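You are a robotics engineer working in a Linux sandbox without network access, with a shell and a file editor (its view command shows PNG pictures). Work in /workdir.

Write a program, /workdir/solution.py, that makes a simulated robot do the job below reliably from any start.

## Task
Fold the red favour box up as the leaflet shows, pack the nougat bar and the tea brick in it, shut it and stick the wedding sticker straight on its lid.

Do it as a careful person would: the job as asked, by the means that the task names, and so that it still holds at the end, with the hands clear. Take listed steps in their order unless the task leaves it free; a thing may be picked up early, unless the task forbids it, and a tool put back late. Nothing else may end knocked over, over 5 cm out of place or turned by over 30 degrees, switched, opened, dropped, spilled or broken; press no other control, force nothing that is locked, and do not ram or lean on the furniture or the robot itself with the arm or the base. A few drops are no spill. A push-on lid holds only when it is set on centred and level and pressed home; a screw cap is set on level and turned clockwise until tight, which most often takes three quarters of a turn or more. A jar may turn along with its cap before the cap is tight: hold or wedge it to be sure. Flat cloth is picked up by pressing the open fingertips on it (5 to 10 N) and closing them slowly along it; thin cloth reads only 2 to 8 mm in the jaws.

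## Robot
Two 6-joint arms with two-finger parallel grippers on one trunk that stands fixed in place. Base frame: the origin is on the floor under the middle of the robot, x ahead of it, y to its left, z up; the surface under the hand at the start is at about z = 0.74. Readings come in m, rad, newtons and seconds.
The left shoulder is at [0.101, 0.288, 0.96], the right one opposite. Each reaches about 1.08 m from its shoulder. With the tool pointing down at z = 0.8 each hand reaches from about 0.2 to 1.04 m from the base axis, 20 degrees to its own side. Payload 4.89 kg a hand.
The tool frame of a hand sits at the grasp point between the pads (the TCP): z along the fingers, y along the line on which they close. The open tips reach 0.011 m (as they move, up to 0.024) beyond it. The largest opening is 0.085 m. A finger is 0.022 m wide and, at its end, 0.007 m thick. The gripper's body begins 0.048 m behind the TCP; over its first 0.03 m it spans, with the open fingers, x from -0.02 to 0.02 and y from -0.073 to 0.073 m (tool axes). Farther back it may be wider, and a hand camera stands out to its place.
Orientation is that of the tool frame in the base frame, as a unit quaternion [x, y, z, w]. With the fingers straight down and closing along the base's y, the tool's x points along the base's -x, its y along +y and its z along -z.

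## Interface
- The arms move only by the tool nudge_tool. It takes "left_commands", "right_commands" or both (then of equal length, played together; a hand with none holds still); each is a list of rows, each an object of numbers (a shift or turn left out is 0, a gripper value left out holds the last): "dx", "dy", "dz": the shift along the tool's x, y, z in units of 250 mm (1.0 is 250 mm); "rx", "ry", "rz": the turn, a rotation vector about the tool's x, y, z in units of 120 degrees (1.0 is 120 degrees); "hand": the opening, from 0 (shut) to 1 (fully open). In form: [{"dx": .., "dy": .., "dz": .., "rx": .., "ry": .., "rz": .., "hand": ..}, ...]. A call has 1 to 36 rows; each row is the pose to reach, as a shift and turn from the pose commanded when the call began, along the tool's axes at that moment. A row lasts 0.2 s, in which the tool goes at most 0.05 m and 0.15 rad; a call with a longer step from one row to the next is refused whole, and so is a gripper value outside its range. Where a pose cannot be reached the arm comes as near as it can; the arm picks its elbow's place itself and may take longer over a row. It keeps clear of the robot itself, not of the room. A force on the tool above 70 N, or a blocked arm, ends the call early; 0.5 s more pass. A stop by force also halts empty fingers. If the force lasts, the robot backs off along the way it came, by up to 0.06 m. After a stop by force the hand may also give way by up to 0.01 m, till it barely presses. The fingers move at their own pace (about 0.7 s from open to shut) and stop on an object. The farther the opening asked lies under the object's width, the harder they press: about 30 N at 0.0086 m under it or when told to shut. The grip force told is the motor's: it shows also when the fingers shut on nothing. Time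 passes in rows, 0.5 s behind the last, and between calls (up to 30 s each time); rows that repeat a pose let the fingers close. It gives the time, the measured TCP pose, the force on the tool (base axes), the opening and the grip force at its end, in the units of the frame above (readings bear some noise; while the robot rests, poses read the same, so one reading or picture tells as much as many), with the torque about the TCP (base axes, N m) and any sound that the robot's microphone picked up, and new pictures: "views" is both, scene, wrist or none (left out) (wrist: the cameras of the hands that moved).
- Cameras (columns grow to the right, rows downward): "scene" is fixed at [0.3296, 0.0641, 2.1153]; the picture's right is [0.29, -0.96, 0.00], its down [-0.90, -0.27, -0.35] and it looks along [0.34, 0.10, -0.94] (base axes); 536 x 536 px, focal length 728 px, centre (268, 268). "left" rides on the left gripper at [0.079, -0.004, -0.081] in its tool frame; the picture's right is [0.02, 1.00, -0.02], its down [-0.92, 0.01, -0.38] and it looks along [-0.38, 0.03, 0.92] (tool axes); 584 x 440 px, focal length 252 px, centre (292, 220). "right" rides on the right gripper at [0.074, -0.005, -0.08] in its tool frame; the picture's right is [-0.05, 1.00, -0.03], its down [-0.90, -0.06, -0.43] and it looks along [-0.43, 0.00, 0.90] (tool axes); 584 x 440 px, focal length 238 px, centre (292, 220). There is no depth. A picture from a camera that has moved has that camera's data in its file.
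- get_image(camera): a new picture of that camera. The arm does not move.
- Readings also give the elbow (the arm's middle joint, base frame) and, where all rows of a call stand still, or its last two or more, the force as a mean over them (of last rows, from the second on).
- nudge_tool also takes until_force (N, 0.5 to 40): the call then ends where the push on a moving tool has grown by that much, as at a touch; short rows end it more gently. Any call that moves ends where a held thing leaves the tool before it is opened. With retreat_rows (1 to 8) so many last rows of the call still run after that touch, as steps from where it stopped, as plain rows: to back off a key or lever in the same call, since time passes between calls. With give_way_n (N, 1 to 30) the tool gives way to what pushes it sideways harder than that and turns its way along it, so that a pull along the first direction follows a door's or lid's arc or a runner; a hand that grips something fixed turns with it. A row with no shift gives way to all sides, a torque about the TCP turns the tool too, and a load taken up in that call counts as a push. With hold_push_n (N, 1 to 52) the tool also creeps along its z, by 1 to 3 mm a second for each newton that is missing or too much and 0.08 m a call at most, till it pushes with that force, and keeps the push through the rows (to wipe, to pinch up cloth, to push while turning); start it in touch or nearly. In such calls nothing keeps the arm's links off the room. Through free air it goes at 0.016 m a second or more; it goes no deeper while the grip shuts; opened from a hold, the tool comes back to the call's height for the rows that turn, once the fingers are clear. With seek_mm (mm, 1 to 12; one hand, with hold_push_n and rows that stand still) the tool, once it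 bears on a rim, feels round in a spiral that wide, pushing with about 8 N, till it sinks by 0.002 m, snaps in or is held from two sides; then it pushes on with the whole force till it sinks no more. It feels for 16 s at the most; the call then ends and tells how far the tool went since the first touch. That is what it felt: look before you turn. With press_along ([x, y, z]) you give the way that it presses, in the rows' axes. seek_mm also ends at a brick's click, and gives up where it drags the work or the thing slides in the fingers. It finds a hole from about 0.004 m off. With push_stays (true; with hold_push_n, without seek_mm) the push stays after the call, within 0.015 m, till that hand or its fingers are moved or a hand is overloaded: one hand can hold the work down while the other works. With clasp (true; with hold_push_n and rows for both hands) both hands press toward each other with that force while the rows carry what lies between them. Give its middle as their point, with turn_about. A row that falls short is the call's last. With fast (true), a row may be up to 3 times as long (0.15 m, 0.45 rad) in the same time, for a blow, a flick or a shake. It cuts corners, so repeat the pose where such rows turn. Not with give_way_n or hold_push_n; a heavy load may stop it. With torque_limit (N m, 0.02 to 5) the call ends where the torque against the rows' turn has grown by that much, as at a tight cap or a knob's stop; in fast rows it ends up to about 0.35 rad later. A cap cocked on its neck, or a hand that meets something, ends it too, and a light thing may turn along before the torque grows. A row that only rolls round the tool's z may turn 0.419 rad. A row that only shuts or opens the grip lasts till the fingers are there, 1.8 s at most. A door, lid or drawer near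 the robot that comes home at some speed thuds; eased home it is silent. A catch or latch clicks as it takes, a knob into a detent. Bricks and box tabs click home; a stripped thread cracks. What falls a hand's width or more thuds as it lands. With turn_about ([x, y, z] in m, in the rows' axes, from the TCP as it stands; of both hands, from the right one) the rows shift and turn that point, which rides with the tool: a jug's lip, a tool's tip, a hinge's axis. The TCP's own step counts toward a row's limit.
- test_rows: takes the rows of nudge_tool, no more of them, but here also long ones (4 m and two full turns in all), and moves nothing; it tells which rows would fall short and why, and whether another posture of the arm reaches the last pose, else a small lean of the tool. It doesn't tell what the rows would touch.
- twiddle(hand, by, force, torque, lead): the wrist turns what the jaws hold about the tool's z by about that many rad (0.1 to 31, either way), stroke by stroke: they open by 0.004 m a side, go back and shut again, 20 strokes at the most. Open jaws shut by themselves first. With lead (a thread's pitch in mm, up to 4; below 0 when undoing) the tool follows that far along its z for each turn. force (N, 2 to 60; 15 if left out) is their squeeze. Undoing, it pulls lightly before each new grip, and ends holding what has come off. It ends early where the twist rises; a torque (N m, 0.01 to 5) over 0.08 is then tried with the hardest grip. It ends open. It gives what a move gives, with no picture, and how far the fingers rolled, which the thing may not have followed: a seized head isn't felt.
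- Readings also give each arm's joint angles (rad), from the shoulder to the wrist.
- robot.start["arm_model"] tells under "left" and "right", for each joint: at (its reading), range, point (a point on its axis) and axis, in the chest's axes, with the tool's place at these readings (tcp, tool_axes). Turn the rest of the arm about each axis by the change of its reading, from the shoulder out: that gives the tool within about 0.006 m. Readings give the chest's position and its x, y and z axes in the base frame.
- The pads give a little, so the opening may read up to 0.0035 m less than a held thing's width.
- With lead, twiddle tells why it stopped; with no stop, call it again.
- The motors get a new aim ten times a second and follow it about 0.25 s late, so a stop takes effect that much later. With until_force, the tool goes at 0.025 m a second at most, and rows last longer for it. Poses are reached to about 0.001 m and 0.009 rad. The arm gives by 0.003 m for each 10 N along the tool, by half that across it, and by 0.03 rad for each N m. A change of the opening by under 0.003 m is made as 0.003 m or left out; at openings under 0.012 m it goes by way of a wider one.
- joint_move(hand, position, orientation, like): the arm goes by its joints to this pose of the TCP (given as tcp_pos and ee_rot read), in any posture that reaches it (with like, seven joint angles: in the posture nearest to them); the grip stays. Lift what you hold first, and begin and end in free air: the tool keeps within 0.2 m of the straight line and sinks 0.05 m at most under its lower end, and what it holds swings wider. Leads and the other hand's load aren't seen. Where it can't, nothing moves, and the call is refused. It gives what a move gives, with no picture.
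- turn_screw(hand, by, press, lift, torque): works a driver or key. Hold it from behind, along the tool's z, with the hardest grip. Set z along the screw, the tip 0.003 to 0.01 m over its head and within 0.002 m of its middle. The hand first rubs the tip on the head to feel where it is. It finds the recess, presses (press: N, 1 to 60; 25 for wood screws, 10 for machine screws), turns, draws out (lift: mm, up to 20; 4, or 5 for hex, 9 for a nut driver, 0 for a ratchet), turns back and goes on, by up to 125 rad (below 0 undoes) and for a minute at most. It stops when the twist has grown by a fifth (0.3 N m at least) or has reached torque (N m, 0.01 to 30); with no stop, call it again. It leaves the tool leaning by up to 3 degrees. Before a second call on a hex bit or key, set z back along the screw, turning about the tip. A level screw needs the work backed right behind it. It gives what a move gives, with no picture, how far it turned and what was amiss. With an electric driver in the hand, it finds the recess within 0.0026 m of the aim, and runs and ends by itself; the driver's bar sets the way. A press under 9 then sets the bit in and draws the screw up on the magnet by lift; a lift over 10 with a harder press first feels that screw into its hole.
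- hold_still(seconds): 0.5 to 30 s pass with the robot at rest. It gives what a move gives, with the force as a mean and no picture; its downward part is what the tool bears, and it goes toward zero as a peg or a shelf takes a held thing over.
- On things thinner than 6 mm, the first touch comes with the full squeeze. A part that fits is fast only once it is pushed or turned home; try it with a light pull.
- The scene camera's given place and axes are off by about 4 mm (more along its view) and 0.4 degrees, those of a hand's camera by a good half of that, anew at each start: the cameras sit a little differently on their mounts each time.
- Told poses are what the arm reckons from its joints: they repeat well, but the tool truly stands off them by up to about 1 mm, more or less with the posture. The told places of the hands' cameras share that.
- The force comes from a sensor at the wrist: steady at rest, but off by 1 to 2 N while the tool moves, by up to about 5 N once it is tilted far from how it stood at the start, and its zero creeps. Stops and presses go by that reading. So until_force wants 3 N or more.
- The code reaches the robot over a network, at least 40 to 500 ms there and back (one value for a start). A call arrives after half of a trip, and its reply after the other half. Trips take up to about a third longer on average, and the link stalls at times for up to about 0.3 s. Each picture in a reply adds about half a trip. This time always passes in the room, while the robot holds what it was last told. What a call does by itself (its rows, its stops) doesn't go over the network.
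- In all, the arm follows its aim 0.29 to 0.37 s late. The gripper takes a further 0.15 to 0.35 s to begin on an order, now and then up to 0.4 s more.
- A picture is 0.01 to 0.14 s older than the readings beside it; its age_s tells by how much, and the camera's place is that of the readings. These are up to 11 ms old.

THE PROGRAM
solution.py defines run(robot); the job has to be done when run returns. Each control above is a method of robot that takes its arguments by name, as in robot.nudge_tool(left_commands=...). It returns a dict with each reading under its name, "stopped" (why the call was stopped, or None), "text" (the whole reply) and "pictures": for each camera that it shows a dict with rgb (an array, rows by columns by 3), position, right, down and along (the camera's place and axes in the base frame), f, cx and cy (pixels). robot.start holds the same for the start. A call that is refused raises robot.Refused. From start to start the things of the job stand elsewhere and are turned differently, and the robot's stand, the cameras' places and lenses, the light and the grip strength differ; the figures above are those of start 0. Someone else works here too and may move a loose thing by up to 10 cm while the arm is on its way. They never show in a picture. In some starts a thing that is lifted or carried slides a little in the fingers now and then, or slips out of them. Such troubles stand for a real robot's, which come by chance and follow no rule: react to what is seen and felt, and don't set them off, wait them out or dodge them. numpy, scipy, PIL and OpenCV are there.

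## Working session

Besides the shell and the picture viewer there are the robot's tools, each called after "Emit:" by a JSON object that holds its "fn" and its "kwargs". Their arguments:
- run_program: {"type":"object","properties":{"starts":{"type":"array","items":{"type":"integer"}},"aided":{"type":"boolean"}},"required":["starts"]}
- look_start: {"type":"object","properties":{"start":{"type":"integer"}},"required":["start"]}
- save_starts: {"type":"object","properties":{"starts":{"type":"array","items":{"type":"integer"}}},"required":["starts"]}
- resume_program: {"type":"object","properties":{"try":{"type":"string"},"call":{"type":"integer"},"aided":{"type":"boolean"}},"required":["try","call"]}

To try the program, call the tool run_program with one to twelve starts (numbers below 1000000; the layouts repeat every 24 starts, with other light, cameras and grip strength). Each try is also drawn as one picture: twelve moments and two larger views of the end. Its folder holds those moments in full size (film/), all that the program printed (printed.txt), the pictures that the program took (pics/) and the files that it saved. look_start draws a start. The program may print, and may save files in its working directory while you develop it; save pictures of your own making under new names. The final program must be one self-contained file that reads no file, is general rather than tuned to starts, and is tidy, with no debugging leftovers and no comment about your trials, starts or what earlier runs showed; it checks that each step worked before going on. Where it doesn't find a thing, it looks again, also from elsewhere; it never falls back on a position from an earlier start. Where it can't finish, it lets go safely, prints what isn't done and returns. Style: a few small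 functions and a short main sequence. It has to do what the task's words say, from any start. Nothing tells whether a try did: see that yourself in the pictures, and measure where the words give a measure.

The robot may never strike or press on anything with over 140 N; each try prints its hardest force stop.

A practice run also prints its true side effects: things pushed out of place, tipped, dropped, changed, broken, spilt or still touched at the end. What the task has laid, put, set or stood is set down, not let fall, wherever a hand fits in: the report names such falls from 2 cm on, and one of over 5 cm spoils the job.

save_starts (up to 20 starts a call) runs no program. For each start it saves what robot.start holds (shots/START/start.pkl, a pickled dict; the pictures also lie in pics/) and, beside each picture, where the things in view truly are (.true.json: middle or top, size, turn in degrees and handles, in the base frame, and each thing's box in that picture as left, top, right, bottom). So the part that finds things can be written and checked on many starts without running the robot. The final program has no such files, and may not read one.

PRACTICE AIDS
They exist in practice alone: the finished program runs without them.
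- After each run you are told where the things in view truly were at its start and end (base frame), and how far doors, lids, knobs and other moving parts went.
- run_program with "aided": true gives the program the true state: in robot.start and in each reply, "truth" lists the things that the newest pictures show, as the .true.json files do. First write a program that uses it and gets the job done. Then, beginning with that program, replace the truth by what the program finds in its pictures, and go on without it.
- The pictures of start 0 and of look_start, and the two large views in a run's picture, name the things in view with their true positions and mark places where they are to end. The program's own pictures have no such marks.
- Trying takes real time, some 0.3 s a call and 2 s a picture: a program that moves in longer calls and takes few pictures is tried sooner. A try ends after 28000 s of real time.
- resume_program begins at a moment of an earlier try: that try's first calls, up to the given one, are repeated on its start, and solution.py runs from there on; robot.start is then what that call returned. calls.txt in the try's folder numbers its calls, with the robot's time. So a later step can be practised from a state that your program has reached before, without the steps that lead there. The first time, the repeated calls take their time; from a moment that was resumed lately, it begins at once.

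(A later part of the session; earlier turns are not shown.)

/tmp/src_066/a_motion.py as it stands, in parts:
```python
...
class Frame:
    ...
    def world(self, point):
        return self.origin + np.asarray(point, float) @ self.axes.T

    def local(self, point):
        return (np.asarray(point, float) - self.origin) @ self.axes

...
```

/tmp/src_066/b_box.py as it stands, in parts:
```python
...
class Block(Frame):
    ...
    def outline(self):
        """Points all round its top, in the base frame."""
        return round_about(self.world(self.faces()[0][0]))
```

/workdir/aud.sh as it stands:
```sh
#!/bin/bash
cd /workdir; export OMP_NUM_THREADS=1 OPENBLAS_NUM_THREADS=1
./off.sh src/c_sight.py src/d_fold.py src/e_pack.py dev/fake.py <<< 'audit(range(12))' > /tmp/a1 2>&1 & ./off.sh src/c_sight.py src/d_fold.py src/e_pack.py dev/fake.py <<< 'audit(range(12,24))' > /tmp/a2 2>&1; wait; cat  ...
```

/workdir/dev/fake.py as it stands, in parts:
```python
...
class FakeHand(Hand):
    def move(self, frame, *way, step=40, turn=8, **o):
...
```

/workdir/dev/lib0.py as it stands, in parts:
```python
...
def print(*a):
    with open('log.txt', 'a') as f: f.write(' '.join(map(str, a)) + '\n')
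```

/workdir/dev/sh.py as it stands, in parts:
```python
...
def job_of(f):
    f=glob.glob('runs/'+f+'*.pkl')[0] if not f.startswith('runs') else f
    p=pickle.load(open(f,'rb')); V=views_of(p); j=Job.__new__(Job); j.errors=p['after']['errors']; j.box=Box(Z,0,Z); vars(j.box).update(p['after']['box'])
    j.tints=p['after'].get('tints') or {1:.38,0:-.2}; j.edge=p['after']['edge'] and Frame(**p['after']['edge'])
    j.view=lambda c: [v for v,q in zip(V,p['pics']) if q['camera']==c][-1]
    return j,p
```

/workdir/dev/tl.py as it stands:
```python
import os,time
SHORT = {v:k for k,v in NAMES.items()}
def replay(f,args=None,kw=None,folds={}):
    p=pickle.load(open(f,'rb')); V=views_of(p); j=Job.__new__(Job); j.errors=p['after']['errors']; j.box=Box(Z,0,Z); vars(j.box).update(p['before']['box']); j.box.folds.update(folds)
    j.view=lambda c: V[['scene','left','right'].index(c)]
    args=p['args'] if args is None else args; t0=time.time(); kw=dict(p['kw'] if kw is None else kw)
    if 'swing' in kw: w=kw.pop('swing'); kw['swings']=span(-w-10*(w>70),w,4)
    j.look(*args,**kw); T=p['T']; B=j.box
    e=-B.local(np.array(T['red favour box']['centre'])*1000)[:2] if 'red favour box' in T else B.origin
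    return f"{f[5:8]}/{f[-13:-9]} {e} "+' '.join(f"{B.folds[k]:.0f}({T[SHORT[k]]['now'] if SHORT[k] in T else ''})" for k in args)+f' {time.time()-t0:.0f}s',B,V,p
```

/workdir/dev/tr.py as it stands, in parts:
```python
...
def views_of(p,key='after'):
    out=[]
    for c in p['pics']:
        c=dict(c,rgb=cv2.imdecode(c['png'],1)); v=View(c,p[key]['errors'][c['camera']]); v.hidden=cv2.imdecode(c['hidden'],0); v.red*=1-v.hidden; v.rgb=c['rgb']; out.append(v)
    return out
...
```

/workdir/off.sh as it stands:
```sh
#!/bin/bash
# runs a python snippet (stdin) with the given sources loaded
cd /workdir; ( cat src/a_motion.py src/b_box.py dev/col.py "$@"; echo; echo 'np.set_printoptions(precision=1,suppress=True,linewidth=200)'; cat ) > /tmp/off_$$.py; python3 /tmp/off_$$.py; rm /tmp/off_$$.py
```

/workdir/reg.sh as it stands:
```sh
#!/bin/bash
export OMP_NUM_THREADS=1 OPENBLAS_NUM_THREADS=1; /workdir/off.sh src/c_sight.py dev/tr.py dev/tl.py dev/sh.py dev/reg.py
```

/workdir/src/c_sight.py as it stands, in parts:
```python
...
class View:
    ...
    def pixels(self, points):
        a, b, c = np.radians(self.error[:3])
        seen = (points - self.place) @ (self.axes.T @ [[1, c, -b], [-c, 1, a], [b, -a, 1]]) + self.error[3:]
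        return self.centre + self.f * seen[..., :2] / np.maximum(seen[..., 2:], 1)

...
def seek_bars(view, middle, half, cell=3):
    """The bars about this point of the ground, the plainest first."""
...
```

```bash
cd /workdir; cat >> dev/fake.py <<'E'
_pinch, _pth = pinch, press_tabs_home
def pinch(hand, box, *way):
    hand.move(box, *way, (None, None, 0), step=10); return True
def press_tabs_home(job, side):
    _pth(job, side); return 2
E
timeout 550 ./aud.sh | cut -c1-200 | tail -30
```

```text
0 (713,193,-1)d86 (638,175,10) drag/l lid 14
1 (739,-200,6)d38 drag-135,36 (741,-139,-2) bars -5; take_side_flap/l tea -10; drag/l lid 14; stick_on/l lean -4
2 (723,-143,-9)d0 drag-139,80 (744,-86,-5) raise_back_wall/l lean -2; drag/l lid 13
3 (701,154,-2)d41 (669,192,2) drag -9; drag/l lid 13
4 (708,-110,-8)d3 (710,-110,-2) sweep_back_ear/l nougat 3; drag/l lid 12; set_bar_down/l lid 12
5 (770,246,18)d102 (687,210,5) draw_to_edge/r lean -5
6 (763,-91,-27)d28 drag-71,71 drag-104,60 (739,-133,-2) edge 27; drag/l lid 13; stick_on/l lean -4
7 (735,-68,-7)d21 (723,-70,8) drag/l lid 14
8 (718,135,4)d33 (694,131,4) sweep_back_ear/l tea 3; drag/l lid 12; set_bar_down/l lid 12
9 (740,-143,-7)d47 drag-85,85 (702,-90,-8) 
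10 (727,-5,-18)d19 (728,-5,-8) drag/l lid 13
11 (747,-36,19)d35 drag-42,42 (725,39,6) drag -9; bars -10; drag/l lid 13
12 (751,62,27)d53 (716,74,2) 
13 (739,126,23)d71 (676,118,10) drag -6; drag/l lid 12
14 (761,-74,13)d78 (703,-38,-2) drag/l lid 13
15 (763,123,6)d62 (699,116,6) take_side_flap/l tea 4
16 (708,178,1)d32 (687,220,4) drag/l lid 14
17 (728,-194,-39)d62 drag-52,30 (690,-172,-8) draw_to_edge/l lean -5; drag/l lid 12
18 (739,118,-8)d6 drag-97,26 (736,103,-8) drag -16; sweep_back_ear/l nougat 3
19 (718,87,16)d10 (713,117,2) drag/l lid 14
20 (735,100,-12)d50 (698,97,2) 
21 (763,-1,-31)d82 drag-116,31 (695,17,-14) drag/l lid 13
22 (730,-22,-11)d0 drag-28,28 drag-87,50 (740,-22,-8) 
23 (755,-2,-20)d9 drag-97,26 (746,46,-10) bars -7; edge 23; sweep_back_ear/l tea 3; drag/l lid 13
```

Emit:
{"fn": "run_program", "kwargs": {"starts": [78,80,87,92,93,94,95,96,97,98], "aided": true}}

```text
start 78: the program ran to its end; ended at 1064 s after 534 calls; force stops 0; side effects: none; picture: runs/072_start78/film.png
truly, at the start (base frame, m): red favour box middle [0.763, -0.092, 0.749], turned -117.0 degrees; nougat bar middle [1.002, 0.125, 0.757], turned -27.0 degrees; red favour box inside top [0.767, -0.094, 0.75], turned -117.0 degrees; tea brick middle [0.995, 0.01, 0.757], turned -23.0 degrees; wedding sticker middle [0.943, -0.456, 0.822], turned -104.0 degrees; red favour box left front ear middle [0.74, 0.055, 0.749], turned to -0.0 degrees (shut 90.0, open 0.0); red favour box left inner wall middle [0.856, 0.088, 0.749], turned to 0.0 degrees (shut 90.0, open 0.0); red favour box left wall top middle [0.84, 0.057, 0.749], turned to 0.0 degrees (shut 90.0, open 0.0); red favour box left outer wall middle [0.824, 0.025, 0.749], turned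 to -0.0 degrees (shut 90.0, open 0.0); red favour box front wall middle [0.684, -0.051, 0.749], turned to 0.0 degrees (shut 90.0, open 0.0); red favour box right inner wall middle [0.67, -0.271, 0.749], turned to 0.0 degrees (shut 90.0, open 0.0); red favour box right wall top middle [0.686, -0.24, 0.749], turned to 0.0 degrees (shut 90.0, open 0.0); red favour box right front ear middle [0.63, -0.158, 0.749], turned to -0.0 degrees (shut 90.0, open 0.0); red favour box right outer wall middle [0.703, -0.208, 0.749], turned to -0.0 degrees (shut 90.0, open 0.0); red favour box left back ear middle [0.897, -0.026, 0.749], turned to 0.0 degrees (shut 90.0, open 0.0); red favour box right back ear middle [0.786, -0.239, 0.749], turned to 0.0 degrees (shut 90.0, open 0.0)
truly, at the end (base frame, m): wedding sticker middle [0.737, -0.156, 0.814], turned -94.0 degrees; red favour box right wall top middle [0.727, -0.231, 0.814], turned to 86.6 degrees (shut 90.0, open 0.0); red favour box right outer wall middle [0.727, -0.234, 0.782], turned to 89.6 degrees (shut 90.0, open 0.0); red favour box right inner wall middle [0.728, -0.227, 0.782], turned to 92.8 degrees (shut 90.0, open 0.0); red favour box right lid wing middle [0.729, -0.223, 0.788], turned to 89.9 degrees (shut 90.0, open 0.0); red favour box front wall middle [0.675, -0.133, 0.781], turned to 89.4 degrees (shut 90.0, open 0.0); red favour box tuck flap middle [0.678, -0.133, 0.78], turned to 88.1 degrees (shut 90.0, open 0.0)
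truly, parts that move: red favour box left front ear turns from 90 (shut) to 0 (open) degrees: -0 at the start, -27.8 to 138.9 on the way, 90 at the end; red favour box left inner wall turns from 90 (shut) to 0 (open) degrees: 0 at the start, 0 to 106.3 on the way, 87 at the end; red favour box left wall top turns from 90 (shut) to 0 (open) degrees: 0 at the start, -2.6 to 96.8 on the way, 92.3 at the end; red favour box left outer wall turns from 90 (shut) to 0 (open) degrees: -0 at the start, -2.7 to 90.4 on the way, 89.6 at the end; red favour box front wall turns from 90 (shut) to 0 (open) degrees: 0 at the start, -18.1 to 148.2 on the way, 89.4 at the end; red favour box right inner wall turns from 90 (shut) to 0 (open) degrees: 0 at the start, 0 to 114.6 on the way, 92.8 at the end; red favour box right wall top turns from 90 (shut) to 0 (open) degrees: 0 at the start, -2.7 to 89.4 on the way, 86.6 at the end; red favour box right front ear turns from 90 (shut) to 0 (open) degrees: -0 at the start, -27.8 to 137.3 on the way, 89.5 at the end

start 80: the program ran to its end; ended at 1199 s after 509 calls; force stops 0; side effects: none; picture: runs/072_start80/film.png
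truly, at the start (base frame, m): red favour box middle [0.718, 0.135, 0.746], turned -86.0 degrees; nougat bar middle [0.739, 0.453, 0.754], turned 14.0 degrees; red favour box inside top [0.722, 0.135, 0.747], turned -86.0 degrees; tea brick middle [0.821, 0.351, 0.754], turned -33.0 degrees; wedding sticker middle [0.871, -0.253, 0.818], turned -87.0 degrees; red favour box right front ear middle [0.641, 0.018, 0.746], turned to -0.0 degrees (shut 90.0, open 0.0); red favour box right inner wall middle [0.733, -0.061, 0.746], turned to 0.0 degrees (shut 90.0, open 0.0); red favour box left inner wall middle [0.704, 0.33, 0.746], turned to 0.0 degrees (shut 90.0, open 0.0); red favour box right wall top middle [0.73, -0.025, 0.746], turned to 0.0 degrees (shut 90.0, open 0.0); red favour box left wall top middle [0.706, 0.294, 0.746], turned to 0.0 degrees (shut 90.0, open 0.0); red favour box right outer wall middle [0.728, 0.012, 0.746], turned to -0.0 degrees (shut 90.0, open 0.0); red favour box left outer wall middle [0.709, 0.257, 0.746], turned to -0.0 degrees (shut 90.0, open 0.0); red favour box left front ear middle [0.624, 0.238, 0.746], turned to -0.0 degrees (shut 90.0, open 0.0); red favour box front wall middle [0.631, 0.128, 0.746], turned to 0.0 degrees (shut 90.0, open 0.0); red favour box left back ear middle [0.796, 0.251, 0.746], turned to 0.0 degrees (shut 90.0, open 0.0); red favour box right back ear middle [0.813, 0.031, 0.746], turned to 0.0 degrees (shut 90.0, open 0.0)
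truly, at the end (base frame, m): wedding sticker middle [0.692, 0.112, 0.812], turned -86.0 degrees; red favour box left wall top middle [0.677, 0.218, 0.813], turned to 86.9 degrees (shut 90.0, open 0.0); red favour box left inner wall middle [0.677, 0.214, 0.78], turned to 92.5 degrees (shut 90.0, open 0.0); red favour box front wall middle [0.632, 0.127, 0.779], turned to 89.3 degrees (shut 90.0, open 0.0); red favour box tuck flap middle [0.635, 0.127, 0.778], turned to 88.1 degrees (shut 90.0, open 0.0); red favour box lid middle [0.686, 0.132, 0.81], turned to 91.5 degrees (shut 90.0, open 0.0)
truly, parts that move: red favour box right front ear turns from 90 (shut) to 0 (open) degrees: -0 at the start, -26.6 to 139.1 on the way, 89.5 at the end; red favour box right inner wall turns from 90 (shut) to 0 (open) degrees: 0 at the start, 0 to 109.6 on the way, 86.8 at the end; red favour box left inner wall turns from 90 (shut) to 0 (open) degrees: 0 at the start, 0 to 110.6 on the way, 92.5 at the end; red favour box right wall top turns from 90 (shut) to 0 (open) degrees: 0 at the start, -3.3 to 98.5 on the way, 92.6 at the end; red favour box left wall top turns from 90 (shut) to 0 (open) degrees: 0 at the start, -3.5 to 89.7 on the way, 86.9 at the end; red favour box right outer wall turns from 90 (shut) to 0 (open) degrees: -0 at the start, -0.5 to 90.4 on the way, 89.6 at the end; red favour box left outer wall turns from 90 (shut) to 0 (open) degrees: -0 at the start, -0.2 to 92.2 on the way, 89.6 at the end; red favour box left front ear turns from 90 (shut) to 0 (open) degrees: -0 at the start, -26.6 to 139.7 on the way, 89.5 at the end

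start 87: the program ran to its end; ended at 1134 s after 511 calls; force stops 0; side effects: none; picture: runs/072_start87/film.png
truly, at the start (base frame, m): red favour box middle [0.763, 0.123, 0.736], turned -84.0 degrees; nougat bar middle [0.833, 0.36, 0.744], turned 98.0 degrees; red favour box inside top [0.768, 0.124, 0.737], turned -84.0 degrees; tea brick middle [0.702, 0.414, 0.744], turned -162.0 degrees; wedding sticker middle [0.985, -0.273, 0.809], turned -71.0 degrees; red favour box left inner wall middle [0.742, 0.32, 0.736], turned to 0.0 degrees (shut 90.0, open 0.0); red favour box left wall top middle [0.745, 0.286, 0.736], turned to 0.0 degrees (shut 90.0, open 0.0); red favour box left front ear middle [0.663, 0.233, 0.736], turned to -0.0 degrees (shut 90.0, open 0.0); red favour box left outer wall middle [0.749, 0.252, 0.736], turned to -0.0 degrees (shut 90.0, open 0.0); red favour box right front ear middle [0.689, -0.006, 0.736], turned to -0.0 degrees (shut 90.0, open 0.0); red favour box left back ear middle [0.838, 0.252, 0.736], turned to 0.0 degrees (shut 90.0, open 0.0); red favour box right inner wall middle [0.785, -0.074, 0.736], turned to 0.0 degrees (shut 90.0, open 0.0); red favour box right wall top middle [0.781, -0.04, 0.736], turned to 0.0 degrees (shut 90.0, open 0.0); red favour box front wall middle [0.675, 0.113, 0.736], turned to 0.0 degrees (shut 90.0, open 0.0); red favour box right outer wall middle [0.778, -0.006, 0.736], turned to -0.0 degrees (shut 90.0, open 0.0); red favour box left lid wing middle [0.928, 0.252, 0.736], turned to 0.0 degrees (shut 90.0, open 0.0)
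truly, at the end (base frame, m): wedding sticker middle [0.699, 0.096, 0.797], turned -87.0 degrees; red favour box left wall top middle [0.692, 0.211, 0.798], turned to 88.8 degrees (shut 90.0, open 0.0); red favour box left inner wall middle [0.693, 0.207, 0.768], turned to 90.5 degrees (shut 90.0, open 0.0); red favour box front wall middle [0.639, 0.113, 0.767], turned to 89.4 degrees (shut 90.0, open 0.0); red favour box tuck flap middle [0.642, 0.113, 0.766], turned to 88.1 degrees (shut 90.0, open 0.0); red favour box lid middle [0.699, 0.116, 0.796], turned to 91.5 degrees (shut 90.0, open 0.0)
truly, parts that move: red favour box left inner wall turns from 90 (shut) to 0 (open) degrees: 0 at the start, 0 to 114 on the way, 90.5 at the end; red favour box left wall top turns from 90 (shut) to 0 (open) degrees: 0 at the start, -3 to 91.1 on the way, 88.8 at the end; red favour box left front ear turns from 90 (shut) to 0 (open) degrees: -0 at the start, -26.2 to 137.1 on the way, 89.5 at the end; red favour box left outer wall turns from 90 (shut) to 0 (open) degrees: -0 at the start, -0 to 92.4 on the way, 89.6 at the end; red favour box right front ear turns from 90 (shut) to 0 (open) degrees: -0 at the start, -26.2 to 139.5 on the way, 89.5 at the end; red favour box left back ear turns from 90 (shut) to 0 (open) degrees: 0 at the start, -28.2 to 163.6 on the way, 89.5 at the end; red favour box right inner wall turns from 90 (shut) to 0 (open) degrees: 0 at the start, 0 to 106.8 on the way, 87.6 at the end; red favour box right wall top turns from 90 (shut) to 0 (open) degrees: 0 at the start, -2.7 to 94.1 on the way, 91.7 at the end

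start 92: the program ran to its end; ended at 857 s after 356 calls; force stops 0; side effects: fav box flap is still touched; picture: runs/072_start92/film.png
truly, at the start (base frame, m): red favour box middle [0.735, 0.1, 0.743], turned -102.0 degrees; nougat bar middle [0.812, 0.403, 0.752], turned -177.0 degrees; red favour box inside top [0.739, 0.099, 0.745], turned -102.0 degrees; tea brick middle [0.976, 0.354, 0.752], turned -82.0 degrees; wedding sticker middle [0.904, -0.286, 0.816], turned -91.0 degrees; red favour box left front ear middle [0.677, 0.239, 0.743], turned to -0.0 degrees (shut 90.0, open 0.0); red favour box front wall middle [0.649, 0.119, 0.743], turned to 0.0 degrees (shut 90.0, open 0.0); red favour box left wall top middle [0.77, 0.262, 0.743], turned to 0.0 degrees (shut 90.0, open 0.0); red favour box left inner wall middle [0.777, 0.294, 0.743], turned to 0.0 degrees (shut 90.0, open 0.0); red favour box left outer wall middle [0.763, 0.229, 0.743], turned to -0.0 degrees (shut 90.0, open 0.0); red favour box right inner wall middle [0.693, -0.094, 0.743], turned to 0.0 degrees (shut 90.0, open 0.0); red favour box right wall top middle [0.7, -0.061, 0.743], turned to 0.0 degrees (shut 90.0, open 0.0); red favour box right outer wall middle [0.707, -0.029, 0.743], turned to -0.0 degrees (shut 90.0, open 0.0); red favour box right front ear middle [0.624, -0.002, 0.743], turned to -0.0 degrees (shut 90.0, open 0.0); red favour box right back ear middle [0.793, -0.039, 0.743], turned to 0.0 degrees (shut 90.0, open 0.0); red favour box left back ear middle [0.846, 0.202, 0.743], turned to 0.0 degrees (shut 90.0, open 0.0)
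truly, at the end (base frame, m): red favour box middle [0.736, 0.105, 0.76], turned -117.0 degrees; nougat bar middle [0.812, 0.403, 0.752], turned -177.0 degrees; red favour box inside top [0.74, 0.103, 0.76], turned -117.0 degrees; tea brick middle [0.976, 0.354, 0.752], turned -82.0 degrees; wedding sticker middle [0.904, -0.286, 0.816], turned -91.0 degrees; red favour box right outer wall middle [0.699, 0.01, 0.789], turned to 89.5 degrees (shut 90.0, open 0.0); red favour box right inner wall middle [0.702, 0.017, 0.789], turned to 87.8 degrees (shut 90.0, open 0.0); red favour box right wall top middle [0.708, 0.009, 0.818], turned to 91.5 degrees (shut 90.0, open 0.0); red favour box right lid wing middle [0.788, -0.021, 0.853], turned to 90.9 degrees (shut 90.0, open 0.0); red favour box front wall middle [0.694, 0.126, 0.806], turned to 89.6 degrees (shut 90.0, open 0.0); red favour box back wall middle [0.793, 0.077, 0.772], turned to 90.4 degrees (shut 90.0, open 0.0); red favour box tuck flap middle [0.877, 0.035, 0.897], turned to 58.9 degrees (shut 90.0, open 0.0); red favour box lid middle [0.84, 0.053, 0.836], turned to -35.3 degrees (shut 90.0, open 0.0); label feeder middle [0.949, -0.287, 0.779], turned -91.0 degrees; red favour box left inner wall middle [0.786, 0.186, 0.79], turned to 88.2 degrees (shut 90.0, open 0.0); red favour box left front ear middle [0.76, 0.203, 0.798], turned to 89.5 degrees (shut 90.0, open 0.0)
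truly, parts that move: red favour box left front ear turns from 90 (shut) to 0 (open) degrees: -0 at the start, -26.7 to 139.1 on the way, 89.5 at the end; red favour box front wall turns from 90 (shut) to 0 (open) degrees: 0 at the start, -18.9 to 147.7 on the way, 89.6 at the end; red favour box left wall top turns from 90 (shut) to 0 (open) degrees: 0 at the start, -2.9 to 93.4 on the way, 91.1 at the end; red favour box left inner wall turns from 90 (shut) to 0 (open) degrees: 0 at the start, 0 to 110.6 on the way, 88.2 at the end; red favour box left outer wall turns from 90 (shut) to 0 (open) degrees: -0 at the start, -0 to 91.7 on the way, 89.5 at the end; red favour box right inner wall turns from 90 (shut) to 0 (open) degrees: 0 at the start, 0 to 108 on the way, 87.8 at the end; red favour box right wall top turns from 90 (shut) to 0 (open) degrees: 0 at the start, -2.9 to 94.3 on the way, 91.5 at the end; red favour box right outer wall turns from 90 (shut) to 0 (open) degrees: -0 at the start, -2.2 to 90.4 on the way, 89.5 at the end

start 93: the program ran to its end; ended at 1270 s after 559 calls; force stops 0; side effects: none; picture: runs/072_start93/film.png
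truly, at the start (base frame, m): red favour box middle [0.763, -0.001, 0.738], turned -121.0 degrees; nougat bar middle [1.057, 0.206, 0.746], turned 94.0 degrees; red favour box inside top [0.766, -0.003, 0.739], turned -121.0 degrees; tea brick middle [0.823, 0.322, 0.746], turned 50.0 degrees; wedding sticker middle [0.866, -0.284, 0.81], turned -128.0 degrees; red favour box right inner wall middle [0.664, -0.167, 0.738], turned to 0.0 degrees (shut 90.0, open 0.0); red favour box right wall top middle [0.681, -0.138, 0.738], turned to 0.0 degrees (shut 90.0, open 0.0); red favour box right back ear middle [0.777, -0.141, 0.738], turned to 0.0 degrees (shut 90.0, open 0.0); red favour box right outer wall middle [0.699, -0.108, 0.738], turned to -0.0 degrees (shut 90.0, open 0.0); label feeder middle [0.901, -0.312, 0.774], turned -128.0 degrees; red favour box right lid wing middle [0.855, -0.178, 0.738], turned to 0.0 degrees (shut 90.0, open 0.0); red favour box left front ear middle [0.749, 0.139, 0.738], turned to -0.0 degrees (shut 90.0, open 0.0); red favour box right front ear middle [0.633, -0.056, 0.738], turned to -0.0 degrees (shut 90.0, open 0.0); red favour box back wall middle [0.836, -0.045, 0.738], turned to -0.0 degrees (shut 90.0, open 0.0); red favour box left inner wall middle [0.861, 0.165, 0.738], turned to 0.0 degrees (shut 90.0, open 0.0); red favour box left wall top middle [0.844, 0.135, 0.738], turned to 0.0 degrees (shut 90.0, open 0.0)
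truly, at the end (base frame, m): wedding sticker middle [0.691, 0.001, 0.8], turned -105.0 degrees
truly, parts that move: red favour box right inner wall turns from 90 (shut) to 0 (open) degrees: 0 at the start, 0 to 101.7 on the way, 87 at the end; red favour box right wall top turns from 90 (shut) to 0 (open) degrees: 0 at the start, -3.1 to 94.4 on the way, 92.3 at the end; red favour box right back ear turns from 90 (shut) to 0 (open) degrees: 0 at the start, -28.3 to 152.3 on the way, 89.5 at the end; red favour box right outer wall turns from 90 (shut) to 0 (open) degrees: -0 at the start, -2.4 to 90.4 on the way, 89.6 at the end; red favour box right lid wing turns from 90 (shut) to 0 (open) degrees: 0 at the start, 0 to 155.4 on the way, 91.2 at the end; red favour box left front ear turns from 90 (shut) to 0 (open) degrees: -0 at the start, -27.8 to 138.5 on the way, 89.5 at the end; red favour box right front ear turns from 90 (shut) to 0 (open) degrees: -0 at the start, -27.8 to 139.7 on the way, 89.5 at the end; red favour box back wall turns from 90 (shut) to 0 (open) degrees: -0 at the start, -0 to 148.4 on the way, 91 at the end

start 94: the program ran to its end; ended at 1169 s after 528 calls; force stops 0; side effects: none; picture: runs/072_start94/film.png
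truly, at the start (base frame, m): red favour box middle [0.73, -0.022, 0.748], turned -101.0 degrees; nougat bar middle [0.962, 0.176, 0.756], turned -95.0 degrees; red favour box inside top [0.734, -0.023, 0.749], turned -101.0 degrees; tea brick middle [1.04, 0.282, 0.756], turned 95.0 degrees; wedding sticker middle [0.884, -0.391, 0.821], turned -129.0 degrees; red favour box right inner wall middle [0.691, -0.213, 0.748], turned to 0.0 degrees (shut 90.0, open 0.0); red favour box right wall top middle [0.698, -0.179, 0.748], turned to 0.0 degrees (shut 90.0, open 0.0); red favour box right outer wall middle [0.705, -0.144, 0.748], turned to -0.0 degrees (shut 90.0, open 0.0); red favour box right front ear middle [0.621, -0.117, 0.748], turned to -0.0 degrees (shut 90.0, open 0.0); red favour box right back ear middle [0.793, -0.152, 0.748], turned to 0.0 degrees (shut 90.0, open 0.0); red favour box right lid wing middle [0.883, -0.16, 0.748], turned to 0.0 degrees (shut 90.0, open 0.0); red favour box front wall middle [0.643, -0.004, 0.748], turned to -0.0 degrees (shut 90.0, open 0.0); red favour box left front ear middle [0.667, 0.107, 0.748], turned to -0.0 degrees (shut 90.0, open 0.0); red favour box back wall middle [0.818, -0.04, 0.748], turned to -0.0 degrees (shut 90.0, open 0.0); label feeder middle [0.918, -0.419, 0.784], turned -129.0 degrees; red favour box left inner wall middle [0.769, 0.169, 0.748], turned to 0.0 degrees (shut 90.0, open 0.0)
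truly, at the end (base frame, m): wedding sticker middle [0.74, -0.035, 0.812], turned -98.0 degrees
truly, parts that move: red favour box right inner wall turns from 90 (shut) to 0 (open) degrees: 0 at the start, 0 to 107.1 on the way, 87.5 at the end; red favour box right wall top turns from 90 (shut) to 0 (open) degrees: 0 at the start, -3.2 to 94.3 on the way, 91.8 at the end; red favour box right outer wall turns from 90 (shut) to 0 (open) degrees: -0 at the start, -2.3 to 90.4 on the way, 89.6 at the end; red favour box right front ear turns from 90 (shut) to 0 (open) degrees: -0 at the start, -26.4 to 141.1 on the way, 89.5 at the end; red favour box right back ear turns from 90 (shut) to 0 (open) degrees: 0 at the start, -27.8 to 152.6 on the way, 89.5 at the end; red favour box right lid wing turns from 90 (shut) to 0 (open) degrees: 0 at the start, 0 to 153.9 on the way, 90.2 at the end; red favour box front wall turns from 90 (shut) to 0 (open) degrees: -0 at the start, -18.5 to 147.6 on the way, 89.4 at the end; red favour box left front ear turns from 90 (shut) to 0 (open) degrees: -0 at the start, -26.4 to 138.5 on the way, 89.5 at the end

start 95: the program ran to its end; ended at 1044 s after 531 calls; force stops 0; side effects: none; picture: runs/072_start95/film.png
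truly, at the start (base frame, m): red favour box middle [0.755, -0.002, 0.75], turned -110.0 degrees; nougat bar middle [1.031, 0.159, 0.758], turned 15.0 degrees; red favour box inside top [0.759, -0.004, 0.751], turned -110.0 degrees; tea brick middle [0.883, 0.317, 0.758], turned -93.0 degrees; wedding sticker middle [0.785, -0.311, 0.822], turned -96.0 degrees; red favour box left front ear middle [0.713, 0.132, 0.75], turned to -0.0 degrees (shut 90.0, open 0.0); red favour box left inner wall middle [0.82, 0.18, 0.75], turned to 0.0 degrees (shut 90.0, open 0.0); red favour box left wall top middle [0.809, 0.147, 0.75], turned to 0.0 degrees (shut 90.0, open 0.0); red favour box left outer wall middle [0.797, 0.114, 0.75], turned to -0.0 degrees (shut 90.0, open 0.0); red favour box front wall middle [0.674, 0.027, 0.75], turned to 0.0 degrees (shut 90.0, open 0.0); red favour box right front ear middle [0.637, -0.079, 0.75], turned to -0.0 degrees (shut 90.0, open 0.0); red favour box right inner wall middle [0.69, -0.184, 0.75], turned to 0.0 degrees (shut 90.0, open 0.0); red favour box right wall top middle [0.702, -0.152, 0.75], turned to 0.0 degrees (shut 90.0, open 0.0); red favour box right outer wall middle [0.714, -0.118, 0.75], turned to -0.0 degrees (shut 90.0, open 0.0); red favour box left back ear middle [0.873, 0.074, 0.75], turned to 0.0 degrees (shut 90.0, open 0.0); red favour box right back ear middle [0.798, -0.136, 0.75], turned to 0.0 degrees (shut 90.0, open 0.0)
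truly, at the end (base frame, m): wedding sticker middle [0.74, 0.032, 0.813], turned -102.0 degrees
truly, parts that move: red favour box left front ear turns from 90 (shut) to 0 (open) degrees: -0 at the start, -25.4 to 139.8 on the way, 89.5 at the end; red favour box left inner wall turns from 90 (shut) to 0 (open) degrees: 0 at the start, 0 to 111.2 on the way, 90.9 at the end; red favour box left wall top turns from 90 (shut) to 0 (open) degrees: 0 at the start, -3 to 90.5 on the way, 88.5 at the end; red favour box left outer wall turns from 90 (shut) to 0 (open) degrees: -0 at the start, -0 to 92.2 on the way, 89.6 at the end; red favour box front wall turns from 90 (shut) to 0 (open) degrees: 0 at the start, -18.8 to 147.3 on the way, 89.4 at the end; red favour box right front ear turns from 90 (shut) to 0 (open) degrees: -0 at the start, -25.4 to 140.3 on the way, 89.5 at the end; red favour box right inner wall turns from 90 (shut) to 0 (open) degrees: 0 at the start, 0 to 109.6 on the way, 87.4 at the end; red favour box right wall top turns from 90 (shut) to 0 (open) degrees: 0 at the start, -3.2 to 98.9 on the way, 92 at the end

start 96: the program ran to its end; ended at 1078 s after 544 calls; force stops 0; side effects: none; picture: runs/072_start96/film.png
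truly, at the start (base frame, m): red favour box middle [0.713, 0.193, 0.742], turned -91.0 degrees; nougat bar middle [0.851, 0.54, 0.75], turned -97.0 degrees; red favour box inside top [0.717, 0.192, 0.743], turned -91.0 degrees; tea brick middle [0.608, 0.49, 0.75], turned 173.0 degrees; wedding sticker middle [0.866, -0.118, 0.815], turned -109.0 degrees; red favour box right inner wall middle [0.709, -0.006, 0.742], turned to 0.0 degrees (shut 90.0, open 0.0); red favour box right wall top middle [0.71, 0.029, 0.742], turned to 0.0 degrees (shut 90.0, open 0.0); red favour box right front ear middle [0.625, 0.075, 0.742], turned to -0.0 degrees (shut 90.0, open 0.0); red favour box right outer wall middle [0.711, 0.063, 0.742], turned to -0.0 degrees (shut 90.0, open 0.0); label feeder middle [0.909, -0.133, 0.778], turned -109.0 degrees; red favour box right back ear middle [0.797, 0.072, 0.742], turned to 0.0 degrees (shut 90.0, open 0.0); red favour box left front ear middle [0.629, 0.313, 0.742], turned to -0.0 degrees (shut 90.0, open 0.0); red favour box left inner wall middle [0.716, 0.391, 0.742], turned to 0.0 degrees (shut 90.0, open 0.0); red favour box left wall top middle [0.716, 0.356, 0.742], turned to 0.0 degrees (shut 90.0, open 0.0); red favour box left outer wall middle [0.715, 0.322, 0.742], turned to -0.0 degrees (shut 90.0, open 0.0); red favour box front wall middle [0.626, 0.194, 0.742], turned to 0.0 degrees (shut 90.0, open 0.0)
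truly, at the end (base frame, m): wedding sticker middle [0.662, 0.162, 0.804], turned -89.0 degrees; red favour box left wall top middle [0.656, 0.276, 0.805], turned to 88.7 degrees (shut 90.0, open 0.0); red favour box left inner wall middle [0.656, 0.273, 0.774], turned to 90.6 degrees (shut 90.0, open 0.0); red favour box front wall middle [0.604, 0.18, 0.773], turned to 89.4 degrees (shut 90.0, open 0.0); red favour box tuck flap middle [0.607, 0.18, 0.772], turned to 88.1 degrees (shut 90.0, open 0.0); red favour box lid middle [0.661, 0.182, 0.802], turned to 91.5 degrees (shut 90.0, open 0.0); red favour box back wall middle [0.716, 0.185, 0.773], turned to 90.9 degrees (shut 90.0, open 0.0); red favour box right wall top middle [0.665, 0.088, 0.805], turned to 91.8 degrees (shut 90.0, open 0.0); red favour box right lid wing middle [0.666, 0.096, 0.779], turned to 89.6 degrees (shut 90.0, open 0.0)
truly, parts that move: red favour box right inner wall turns from 90 (shut) to 0 (open) degrees: 0 at the start, 0 to 109.8 on the way, 87.5 at the end; red favour box right wall top turns from 90 (shut) to 0 (open) degrees: 0 at the start, -3.1 to 94.3 on the way, 91.8 at the end; red favour box right front ear turns from 90 (shut) to 0 (open) degrees: -0 at the start, -25.3 to 137.8 on the way, 89.5 at the end; red favour box right outer wall turns from 90 (shut) to 0 (open) degrees: -0 at the start, -0.5 to 90.4 on the way, 89.6 at the end; red favour box right back ear turns from 90 (shut) to 0 (open) degrees: 0 at the start, -27.8 to 150.4 on the way, 90.2 at the end; red favour box left front ear turns from 90 (shut) to 0 (open) degrees: -0 at the start, -25.3 to 139.1 on the way, 89.5 at the end; red favour box left inner wall turns from 90 (shut) to 0 (open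) degrees: 0 at the start, 0 to 113.9 on the way, 90.6 at the end; red favour box left wall top turns from 90 (shut) to 0 (open) degrees: 0 at the start, -3 to 90.4 on the way, 88.7 at the end

start 97: the program ran to its end; ended at 1084 s after 536 calls; force stops 0; side effects: none; picture: runs/072_start97/film.png
truly, at the start (base frame, m): red favour box middle [0.739, -0.2, 0.733], turned -84.0 degrees; nougat bar middle [1.026, 0.049, 0.742], turned -157.0 degrees; red favour box inside top [0.744, -0.199, 0.735], turned -84.0 degrees; tea brick middle [0.793, 0.138, 0.742], turned -158.0 degrees; wedding sticker middle [0.715, -0.544, 0.806], turned -118.0 degrees; red favour box right front ear middle [0.665, -0.329, 0.733], turned to -0.0 degrees (shut 90.0, open 0.0); red favour box right wall top middle [0.758, -0.366, 0.733], turned to 0.0 degrees (shut 90.0, open 0.0); red favour box right inner wall middle [0.761, -0.401, 0.733], turned to 0.0 degrees (shut 90.0, open 0.0); red favour box right outer wall middle [0.754, -0.33, 0.733], turned to -0.0 degrees (shut 90.0, open 0.0); label feeder middle [0.755, -0.565, 0.769], turned -118.0 degrees; red favour box front wall middle [0.651, -0.21, 0.733], turned to 0.0 degrees (shut 90.0, open 0.0); red favour box left inner wall middle [0.717, 0.001, 0.733], turned to 0.0 degrees (shut 90.0, open 0.0); red favour box left wall top middle [0.721, -0.034, 0.733], turned to 0.0 degrees (shut 90.0, open 0.0); red favour box left front ear middle [0.639, -0.09, 0.733], turned to -0.0 degrees (shut 90.0, open 0.0); red favour box right back ear middle [0.84, -0.31, 0.733], turned to 0.0 degrees (shut 90.0, open 0.0); red favour box left outer wall middle [0.725, -0.069, 0.733], turned to -0.0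 degrees (shut 90.0, open 0.0)
truly, at the end (base frame, m): wedding sticker middle [0.715, -0.184, 0.797], turned -91.0 degrees; red favour box right wall top middle [0.714, -0.259, 0.798], turned to 87.2 degrees (shut 90.0, open 0.0); red favour box right outer wall middle [0.714, -0.262, 0.766], turned to 89.6 degrees (shut 90.0, open 0.0); red favour box right inner wall middle [0.714, -0.255, 0.766], turned to 92.2 degrees (shut 90.0, open 0.0); red favour box right lid wing middle [0.715, -0.25, 0.771], turned to 90.2 degrees (shut 90.0, open 0.0); red favour box front wall middle [0.657, -0.163, 0.765], turned to 89.4 degrees (shut 90.0, open 0.0); red favour box tuck flap middle [0.66, -0.163, 0.764], turned to 88.1 degrees (shut 90.0, open 0.0); red favour box lid middle [0.715, -0.163, 0.795], turned to 91.5 degrees (shut 90.0, open 0.0); label feeder middle [0.755, -0.565, 0.769], turned -118.0 degrees
truly, parts that move: red favour box right front ear turns from 90 (shut) to 0 (open) degrees: -0 at the start, -27.8 to 139.7 on the way, 89.5 at the end; red favour box right wall top turns from 90 (shut) to 0 (open) degrees: 0 at the start, -2.6 to 89.8 on the way, 87.2 at the end; red favour box right inner wall turns from 90 (shut) to 0 (open) degrees: 0 at the start, 0 to 111.2 on the way, 92.2 at the end; red favour box right outer wall turns from 90 (shut) to 0 (open) degrees: -0 at the start, -0 to 92.2 on the way, 89.6 at the end; red favour box front wall turns from 90 (shut) to 0 (open) degrees: 0 at the start, -18.1 to 148.3 on the way, 89.4 at the end; red favour box left inner wall turns from 90 (shut) to 0 (open) degrees: 0 at the start, 0 to 105.7 on the way, 86.7 at the end; red favour box left wall top turns from 90 (shut) to 0 (open) degrees: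 0 at the start, -2.6 to 97.2 on the way, 92.7 at the end; red favour box left front ear turns from 90 (shut) to 0 (open) degrees: -0 at the start, -27.8 to 140.1 on the way, 90.1 at the end

start 98: the program ran to its end; ended at 1086 s after 539 calls; force stops 0; side effects: none; picture: runs/072_start98/film.png
truly, at the start (base frame, m): red favour box middle [0.723, -0.143, 0.732], turned -99.0 degrees; nougat bar middle [0.924, 0.125, 0.74], turned -104.0 degrees; red favour box inside top [0.727, -0.144, 0.733], turned -99.0 degrees; tea brick middle [1.065, 0.115, 0.74], turned -87.0 degrees; wedding sticker middle [0.832, -0.452, 0.805], turned -100.0 degrees; red favour box right front ear middle [0.619, -0.248, 0.732], turned to -0.0 degrees (shut 90.0, open 0.0); red favour box right inner wall middle [0.692, -0.343, 0.732], turned to 0.0 degrees (shut 90.0, open 0.0); red favour box right wall top middle [0.697, -0.308, 0.732], turned to 0.0 degrees (shut 90.0, open 0.0); red favour box right outer wall middle [0.703, -0.273, 0.732], turned to -0.0 degrees (shut 90.0, open 0.0); red favour box left inner wall middle [0.754, 0.057, 0.732], turned to 0.0 degrees (shut 90.0, open 0.0); red favour box left wall top middle [0.749, 0.022, 0.732], turned to 0.0 degrees (shut 90.0, open 0.0); red favour box front wall middle [0.636, -0.13, 0.732], turned to -0.0 degrees (shut 90.0, open 0.0); red favour box left front ear middle [0.656, -0.012, 0.732], turned to -0.0 degrees (shut 90.0, open 0.0); red favour box right back ear middle [0.791, -0.275, 0.732], turned to 0.0 degrees (shut 90.0, open 0.0); red favour box left outer wall middle [0.743, -0.014, 0.732], turned to -0.0 degrees (shut 90.0, open 0.0); red favour box left back ear middle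 [0.828, -0.039, 0.732], turned to 0.0 degrees (shut 90.0, open 0.0)
truly, at the end (base frame, m): wedding sticker middle [0.742, -0.108, 0.797], turned -96.0 degrees; red favour box right wall top middle [0.734, -0.183, 0.797], turned to 92.1 degrees (shut 90.0, open 0.0); red favour box right outer wall middle [0.734, -0.186, 0.765], turned to 89.6 degrees (shut 90.0, open 0.0)
truly, parts that move: red favour box right front ear turns from 90 (shut) to 0 (open) degrees: -0 at the start, -26.4 to 139.7 on the way, 89.5 at the end; red favour box right inner wall turns from 90 (shut) to 0 (open) degrees: 0 at the start, 0 to 107.5 on the way, 87.3 at the end; red favour box right wall top turns from 90 (shut) to 0 (open) degrees: 0 at the start, -2.7 to 94.6 on the way, 92.1 at the end; red favour box right outer wall turns from 90 (shut) to 0 (open) degrees: -0 at the start, -0.6 to 90.4 on the way, 89.6 at the end; red favour box left inner wall turns from 90 (shut) to 0 (open) degrees: 0 at the start, 0 to 112.3 on the way, 93.7 at the end; red favour box left wall top turns from 90 (shut) to 0 (open) degrees: 0 at the start, -2.8 to 89.7 on the way, 85.7 at the end; red favour box front wall turns from 90 (shut) to 0 (open) degrees: -0 at the start, -18.7 to 147.6 on the way, 89.4 at the end; red favour box left front ear turns from 90 (shut) to 0 (open) degrees: -0 at the start, -26.4 to 140.2 on the way, 90 at the end
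```

```bash
cd /workdir; python3 brief.py 072
```

```text
072_start78  [197 113  65; #31 edge mv -19,-8/1; #42 edge mv -6,-2/0; F=44; F=89; B=51; #96 tilt1/z2 B=81; F=87; Rfe=77; Rbe=92; Lfe=78; Lbe=87; F=80; Ri=31; Ro=42 Ri=32; #222 shut 9.2/17; kk; Ro=90 Ri=91 Rt=88; B=88 F=88; Li=31; Lo=41 Li=33; #286 shut 9.7/20; kk; Lo=90 Li=86 Lt=94; Lw=87; Rw=90; lid=-35 tuck=61; lid=-35; down z10; in -1,-2; in 34,-1; down z26; in 33,-2 -11,-0; lid=-36 tuck=62; closed lid=91; lid=87; pinched -11/32; aloft 7,-20,132/-1/39; lid=90; #532 stuck 6,-22/-1.0 (6,-22/-1/2); DONE 1846
072_start80  [179 108  67; #32 edge mv -23,-4/-0; F=46; F=89; B=52; B=84; F=88; Lfe=79; #120 mv -6,-0/2 Lbe=95; Rfe=78; Rbe=88; Li=36; Lo=42 Li=34; #212 shut 9.6/26; kk; Lo=89 Li=90 Lt=89; Ri=32; Ro=41 Ri=35; #276 shut 9.1/43; kk; Ro=90 Ri=86 Rt=95; Rw=87; Lw=89; lid=-33 tuck=60; B=90 lid=-35; tuck=62; down z11; in 0,-1; in 21,-2; in 32,-2; down z26; in 31,-2 -14,2; lid=-34 tuck=61; closed lid=91; lid=90; pinched -4/34; aloft 7,-20,136/-2/39; lid=93; #507 stuck 5,-21/-2.1 (4,-21/-2/3); DONE 2028
072_start87  [195 116  62. ; #31 edge mv -45,1/-1; #42 edge mv -11,-0/-0; F=44; F=89; B=52; #96 tilt1/z2 B=82; F=88; Lfe=78; #130 mv -6,0/2 Lbe=95; #149 Rfe=93(79)!!; Rbe=87; Li=39; Lo=42 Li=35; #221 shut 9.7/17; kk; Lo=88 Li=89 Lt=91; B=88; Ri=31; Ro=40 Ri=33; #286 shut 9.2/26; kk; Ro=89 Ri=86 Rt=93; Rw=91; Lw=90; lid=-35 tuck=62; down z10; in -1,-2; in 34,-1; down z29; in 34,-2 -10,-0; lid=-37 tuck=62; closed lid=91; lid=89; pinched 15/0; aloft 2,-20,132/-1/40; lid=89; #509 stuck -1,-23/-0.8 (-1,-22/-0/2); DONE 1901
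072_start92  [203 115  60; #31 edge mv -38,-13/-1; #42 edge mv -8,-4/0; F=44; F=89; B=53; #96 tilt1/z1 B=82; F=88; Lfe=79; Lbe=88; Rfe=79; Rbe=88; Li=34; Lo=42 Li=32; #223 shut 9.1/24; kk; Lo=89 Li=87 Lt=93; B=88; Ri=36; Ro=41 Ri=33; #288 shut 9.6/24; kk; Ro=89 Ri=86 Rt=93; #306 Rw=83(91)!!; Lw=86; lid=-33 tuck=61; lid=-35; #353 bars tea err [  32.  -593.8   10.3] 77.0; #355 pick_bar:1372 stopped: stopped in row 9 (right hand): the held thing left the tool; the commanded pose is now the measured one; #356 pick_bar:1372 left hand out of reach, approached as far as the arm can: row 5 (row 5: the arm would meet the other arm; short by 0.029 m and 0.087 rad); EXC Trouble('the left hand cannot reach') ['pack:1448', 'pick_bar:1372', 'move:178', 'nudge:143']
072_start93  [185 108.   62; #33 edge mv -57,-18/-1; #48 edge mv -15,-6/-0; F=45; #66 tilt1/z1 F=89; B=53; #102 tilt1/z2 B=82; F=88; Lfe=77; Lbe=92; Rfe=77; Rbe=88; F=81; Li=34; Lo=41 Li=34; #228 shut 9.6/13; kk; Lo=90 Li=88 Lt=92; B=88 F=88; Ri=33; Ro=40 Ri=34; #293 shut 9.6/14; kk; Ro=89 Ri=86 Rt=94; Rw=87; Lw=86; lid=-34 tuck=61; down z11; in -1,-1; in 27,-1; #409 bar near None; #425 set_bar_down:1405 stopped: stopped in row 7 (left hand): the held thing left the tool; the commanded pose is now the measured one; in 27,-1; down z27; in 28,-1 -17,0; lid=-36 tuck=62; closed lid=91; lid=87; pinched -23/0; aloft 8,-20,131/1/39; lid=91; #557 stuck 6,-22/0.2 (5,-22/-0/3); DONE 2136
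072_start94  [184 114  64. ; F=44; F=89; B=52; #84 tilt1/z2 B=82; F=88; Lfe=78; Lbe=93; Rfe=79; Rbe=88; Li=38; Lo=42 Li=36; #208 shut 9.7/22; kk; Lo=89 Li=88 Lt=91; B=88; Ri=34; Ro=40 Ri=36; #273 shut 9.7/14; kk; Ro=90 Ri=86 Rt=93; Rw=89; Lw=89; lid=-35 tuck=61; lid=-35; #362 err 2.3,1.0/-0.2; down z11; in 1,-3; in 30,-1; in 34,-0; #419 err 2.2,1.5/-0.5; down z24; in 32,-0 -10,-0; lid=-36 tuck=62; closed lid=91; lid=87; pinched -31/0; aloft 4,-18,134/-0/39; lid=90; #526 stuck 3,-20/-0.6 (3,-19/-0/2); DONE 1979
072_start95  [183 110  64; #31 edge mv -9,-2/-0; F=45; F=89; B=47; B=84; F=87; Lfe=78; Lbe=90; Rfe=79; Rbe=88; Li=34; Lo=41 Li=35; #209 shut 9.2/24; kk; Lo=90 Li=89 Lt=90; Ri=30; Ro=41 Ri=32; #274 shut 9.2/34; kk; Ro=89 Ri=86 Rt=93; Rw=88; Lw=94; lid=-34 tuck=60; lid=-35; down z10; in 0,0; in 28,0; in 34,-0; #398 bar near None; down z26; in 33,-0 -13,0; lid=-34 tuck=61; closed lid=91; lid=90 B=91; pinched 4/33; aloft 7,-19,134/-2/39; lid=90; #529 stuck 6,-19/-1.8 (5,-20/-1/3); DONE 1797
072_start96  [194 111  62; #34 edge mv -56,-15/-1; #47 edge mv -13,-4/-0; F=44; #65 tilt1/z1 F=89; B=52; B=83; F=86; Lfe=77; Lbe=88; Rfe=77; Rbe=86; F=81; Li=34; Lo=41 Li=35; #227 shut 9.7/17; kk; Lo=89 Li=89 Lt=90; F=88; Ri=37; Ro=40 Ri=36; #290 shut 9.7/17; kk; Ro=89 Ri=86 Rt=93; Rw=85; Lw=91; lid=-33 tuck=61 B=91; lid=-36; #363 bar near None; tuck=62; down z9; in -0,-1; in 21,-0; in 33,-2; down z26; in 32,-2 -12,1; lid=-37 tuck=62; closed lid=91; lid=87; pinched -22/0; aloft 4,-19,132/-1/39; lid=91; #542 stuck 2,-21/-1.1 (1,-21/-1/2); DONE 1860
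072_start97  [197 113  64; #31 edge mv -22,10/-0; F=44; F=89; B=52; B=86; F=88; Rfe=79; Rbe=91; Lfe=77; Lbe=87; B=80; Ri=30; Ro=43 Ri=30; #223 shut 9.5/21; kk; Ro=89 Ri=90 Rt=89; B=88; Li=25; Lo=42 Li=31; #287 shut 9.5/21; kk; Lo=89 Li=86 Lt=94; Lw=88; Rw=87; lid=-34 tuck=61; lid=-35; down z10; in 2,1; in 31,-1; down z25; in 31,-1 -11,-0; lid=-35 tuck=62; closed lid=91; lid=89; pinched -26/0; aloft 3,-22,133/-0/40; lid=90; #534 stuck 1,-23/-0.9 (-0,-23/-1/2); DONE 1877
072_start98  [196 111  65; F=45; F=88; B=52; B=83; F=87; Lfe=78; Lbe=88; Rfe=78; Rbe=87; Li=32; Lo=41 Li=33; #213 shut 9.7/15; kk; Lo=89 Li=91 Lt=89; Ri=32; Ro=39 Ri=34; #277 shut 9.7/15; kk; Ro=88 Ri=86 Rt=94; #295 Rw=76(90)!!; #299 Rw=70(90)!! B=90; #310 Rw=82(93)!!; Lw=87; lid=-33 tuck=61; lid=-34; down z10; in 0,-3; in 29,-2; down z26; in 34,-1 -15,0; lid=-34 tuck=61; closed lid=91; lid=87; pinched -4/0; aloft 3,-20,135/-0/40; #536 err 0.0,2.5/-0.1 lid=90; #537 stuck 1,-23/-0.4 (-0,-23/-0/3); DONE 1873
```

```bash
cd /workdir; ./reg.sh <<'E'
ims=[]
for f in ('072_start92/0023_bars','072_start92/0353_bars'):
    j,p=job_of(f); print([q['camera'] for q in p['pics']]); V=views_of(p)
    for v,q in zip(V,p['pics']):
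        im=cv2.imdecode(q['png'],1)[...,::-1].copy()
        for b in seek_bars(v, j.edge.world([250,200,0]),540):
            cv2.polylines(im,[np.int32(v.pixels(b.outline()))],True,(0,255,255)); print(q['camera'],j.box.local(b.origin),b.size)
        ims.append(cv2.resize(im,(im.shape[1]*400//im.shape[0],400)))
cv2.imwrite('v/a.png',np.hstack(ims))
E
```

```text
['scene']
scene [177.  296.1  10. ] [140.  42.  20.]
scene [ 10.6 312.5  10. ] [140.  42.  20.]
scene [ 289.9 -285.8   21. ] [140.  20.  42.]
['scene']
scene [284.  251.5  10. ] [140.  42.  20.]
scene [ 260.5 -340.8   21. ] [140.  20.  42.]
```

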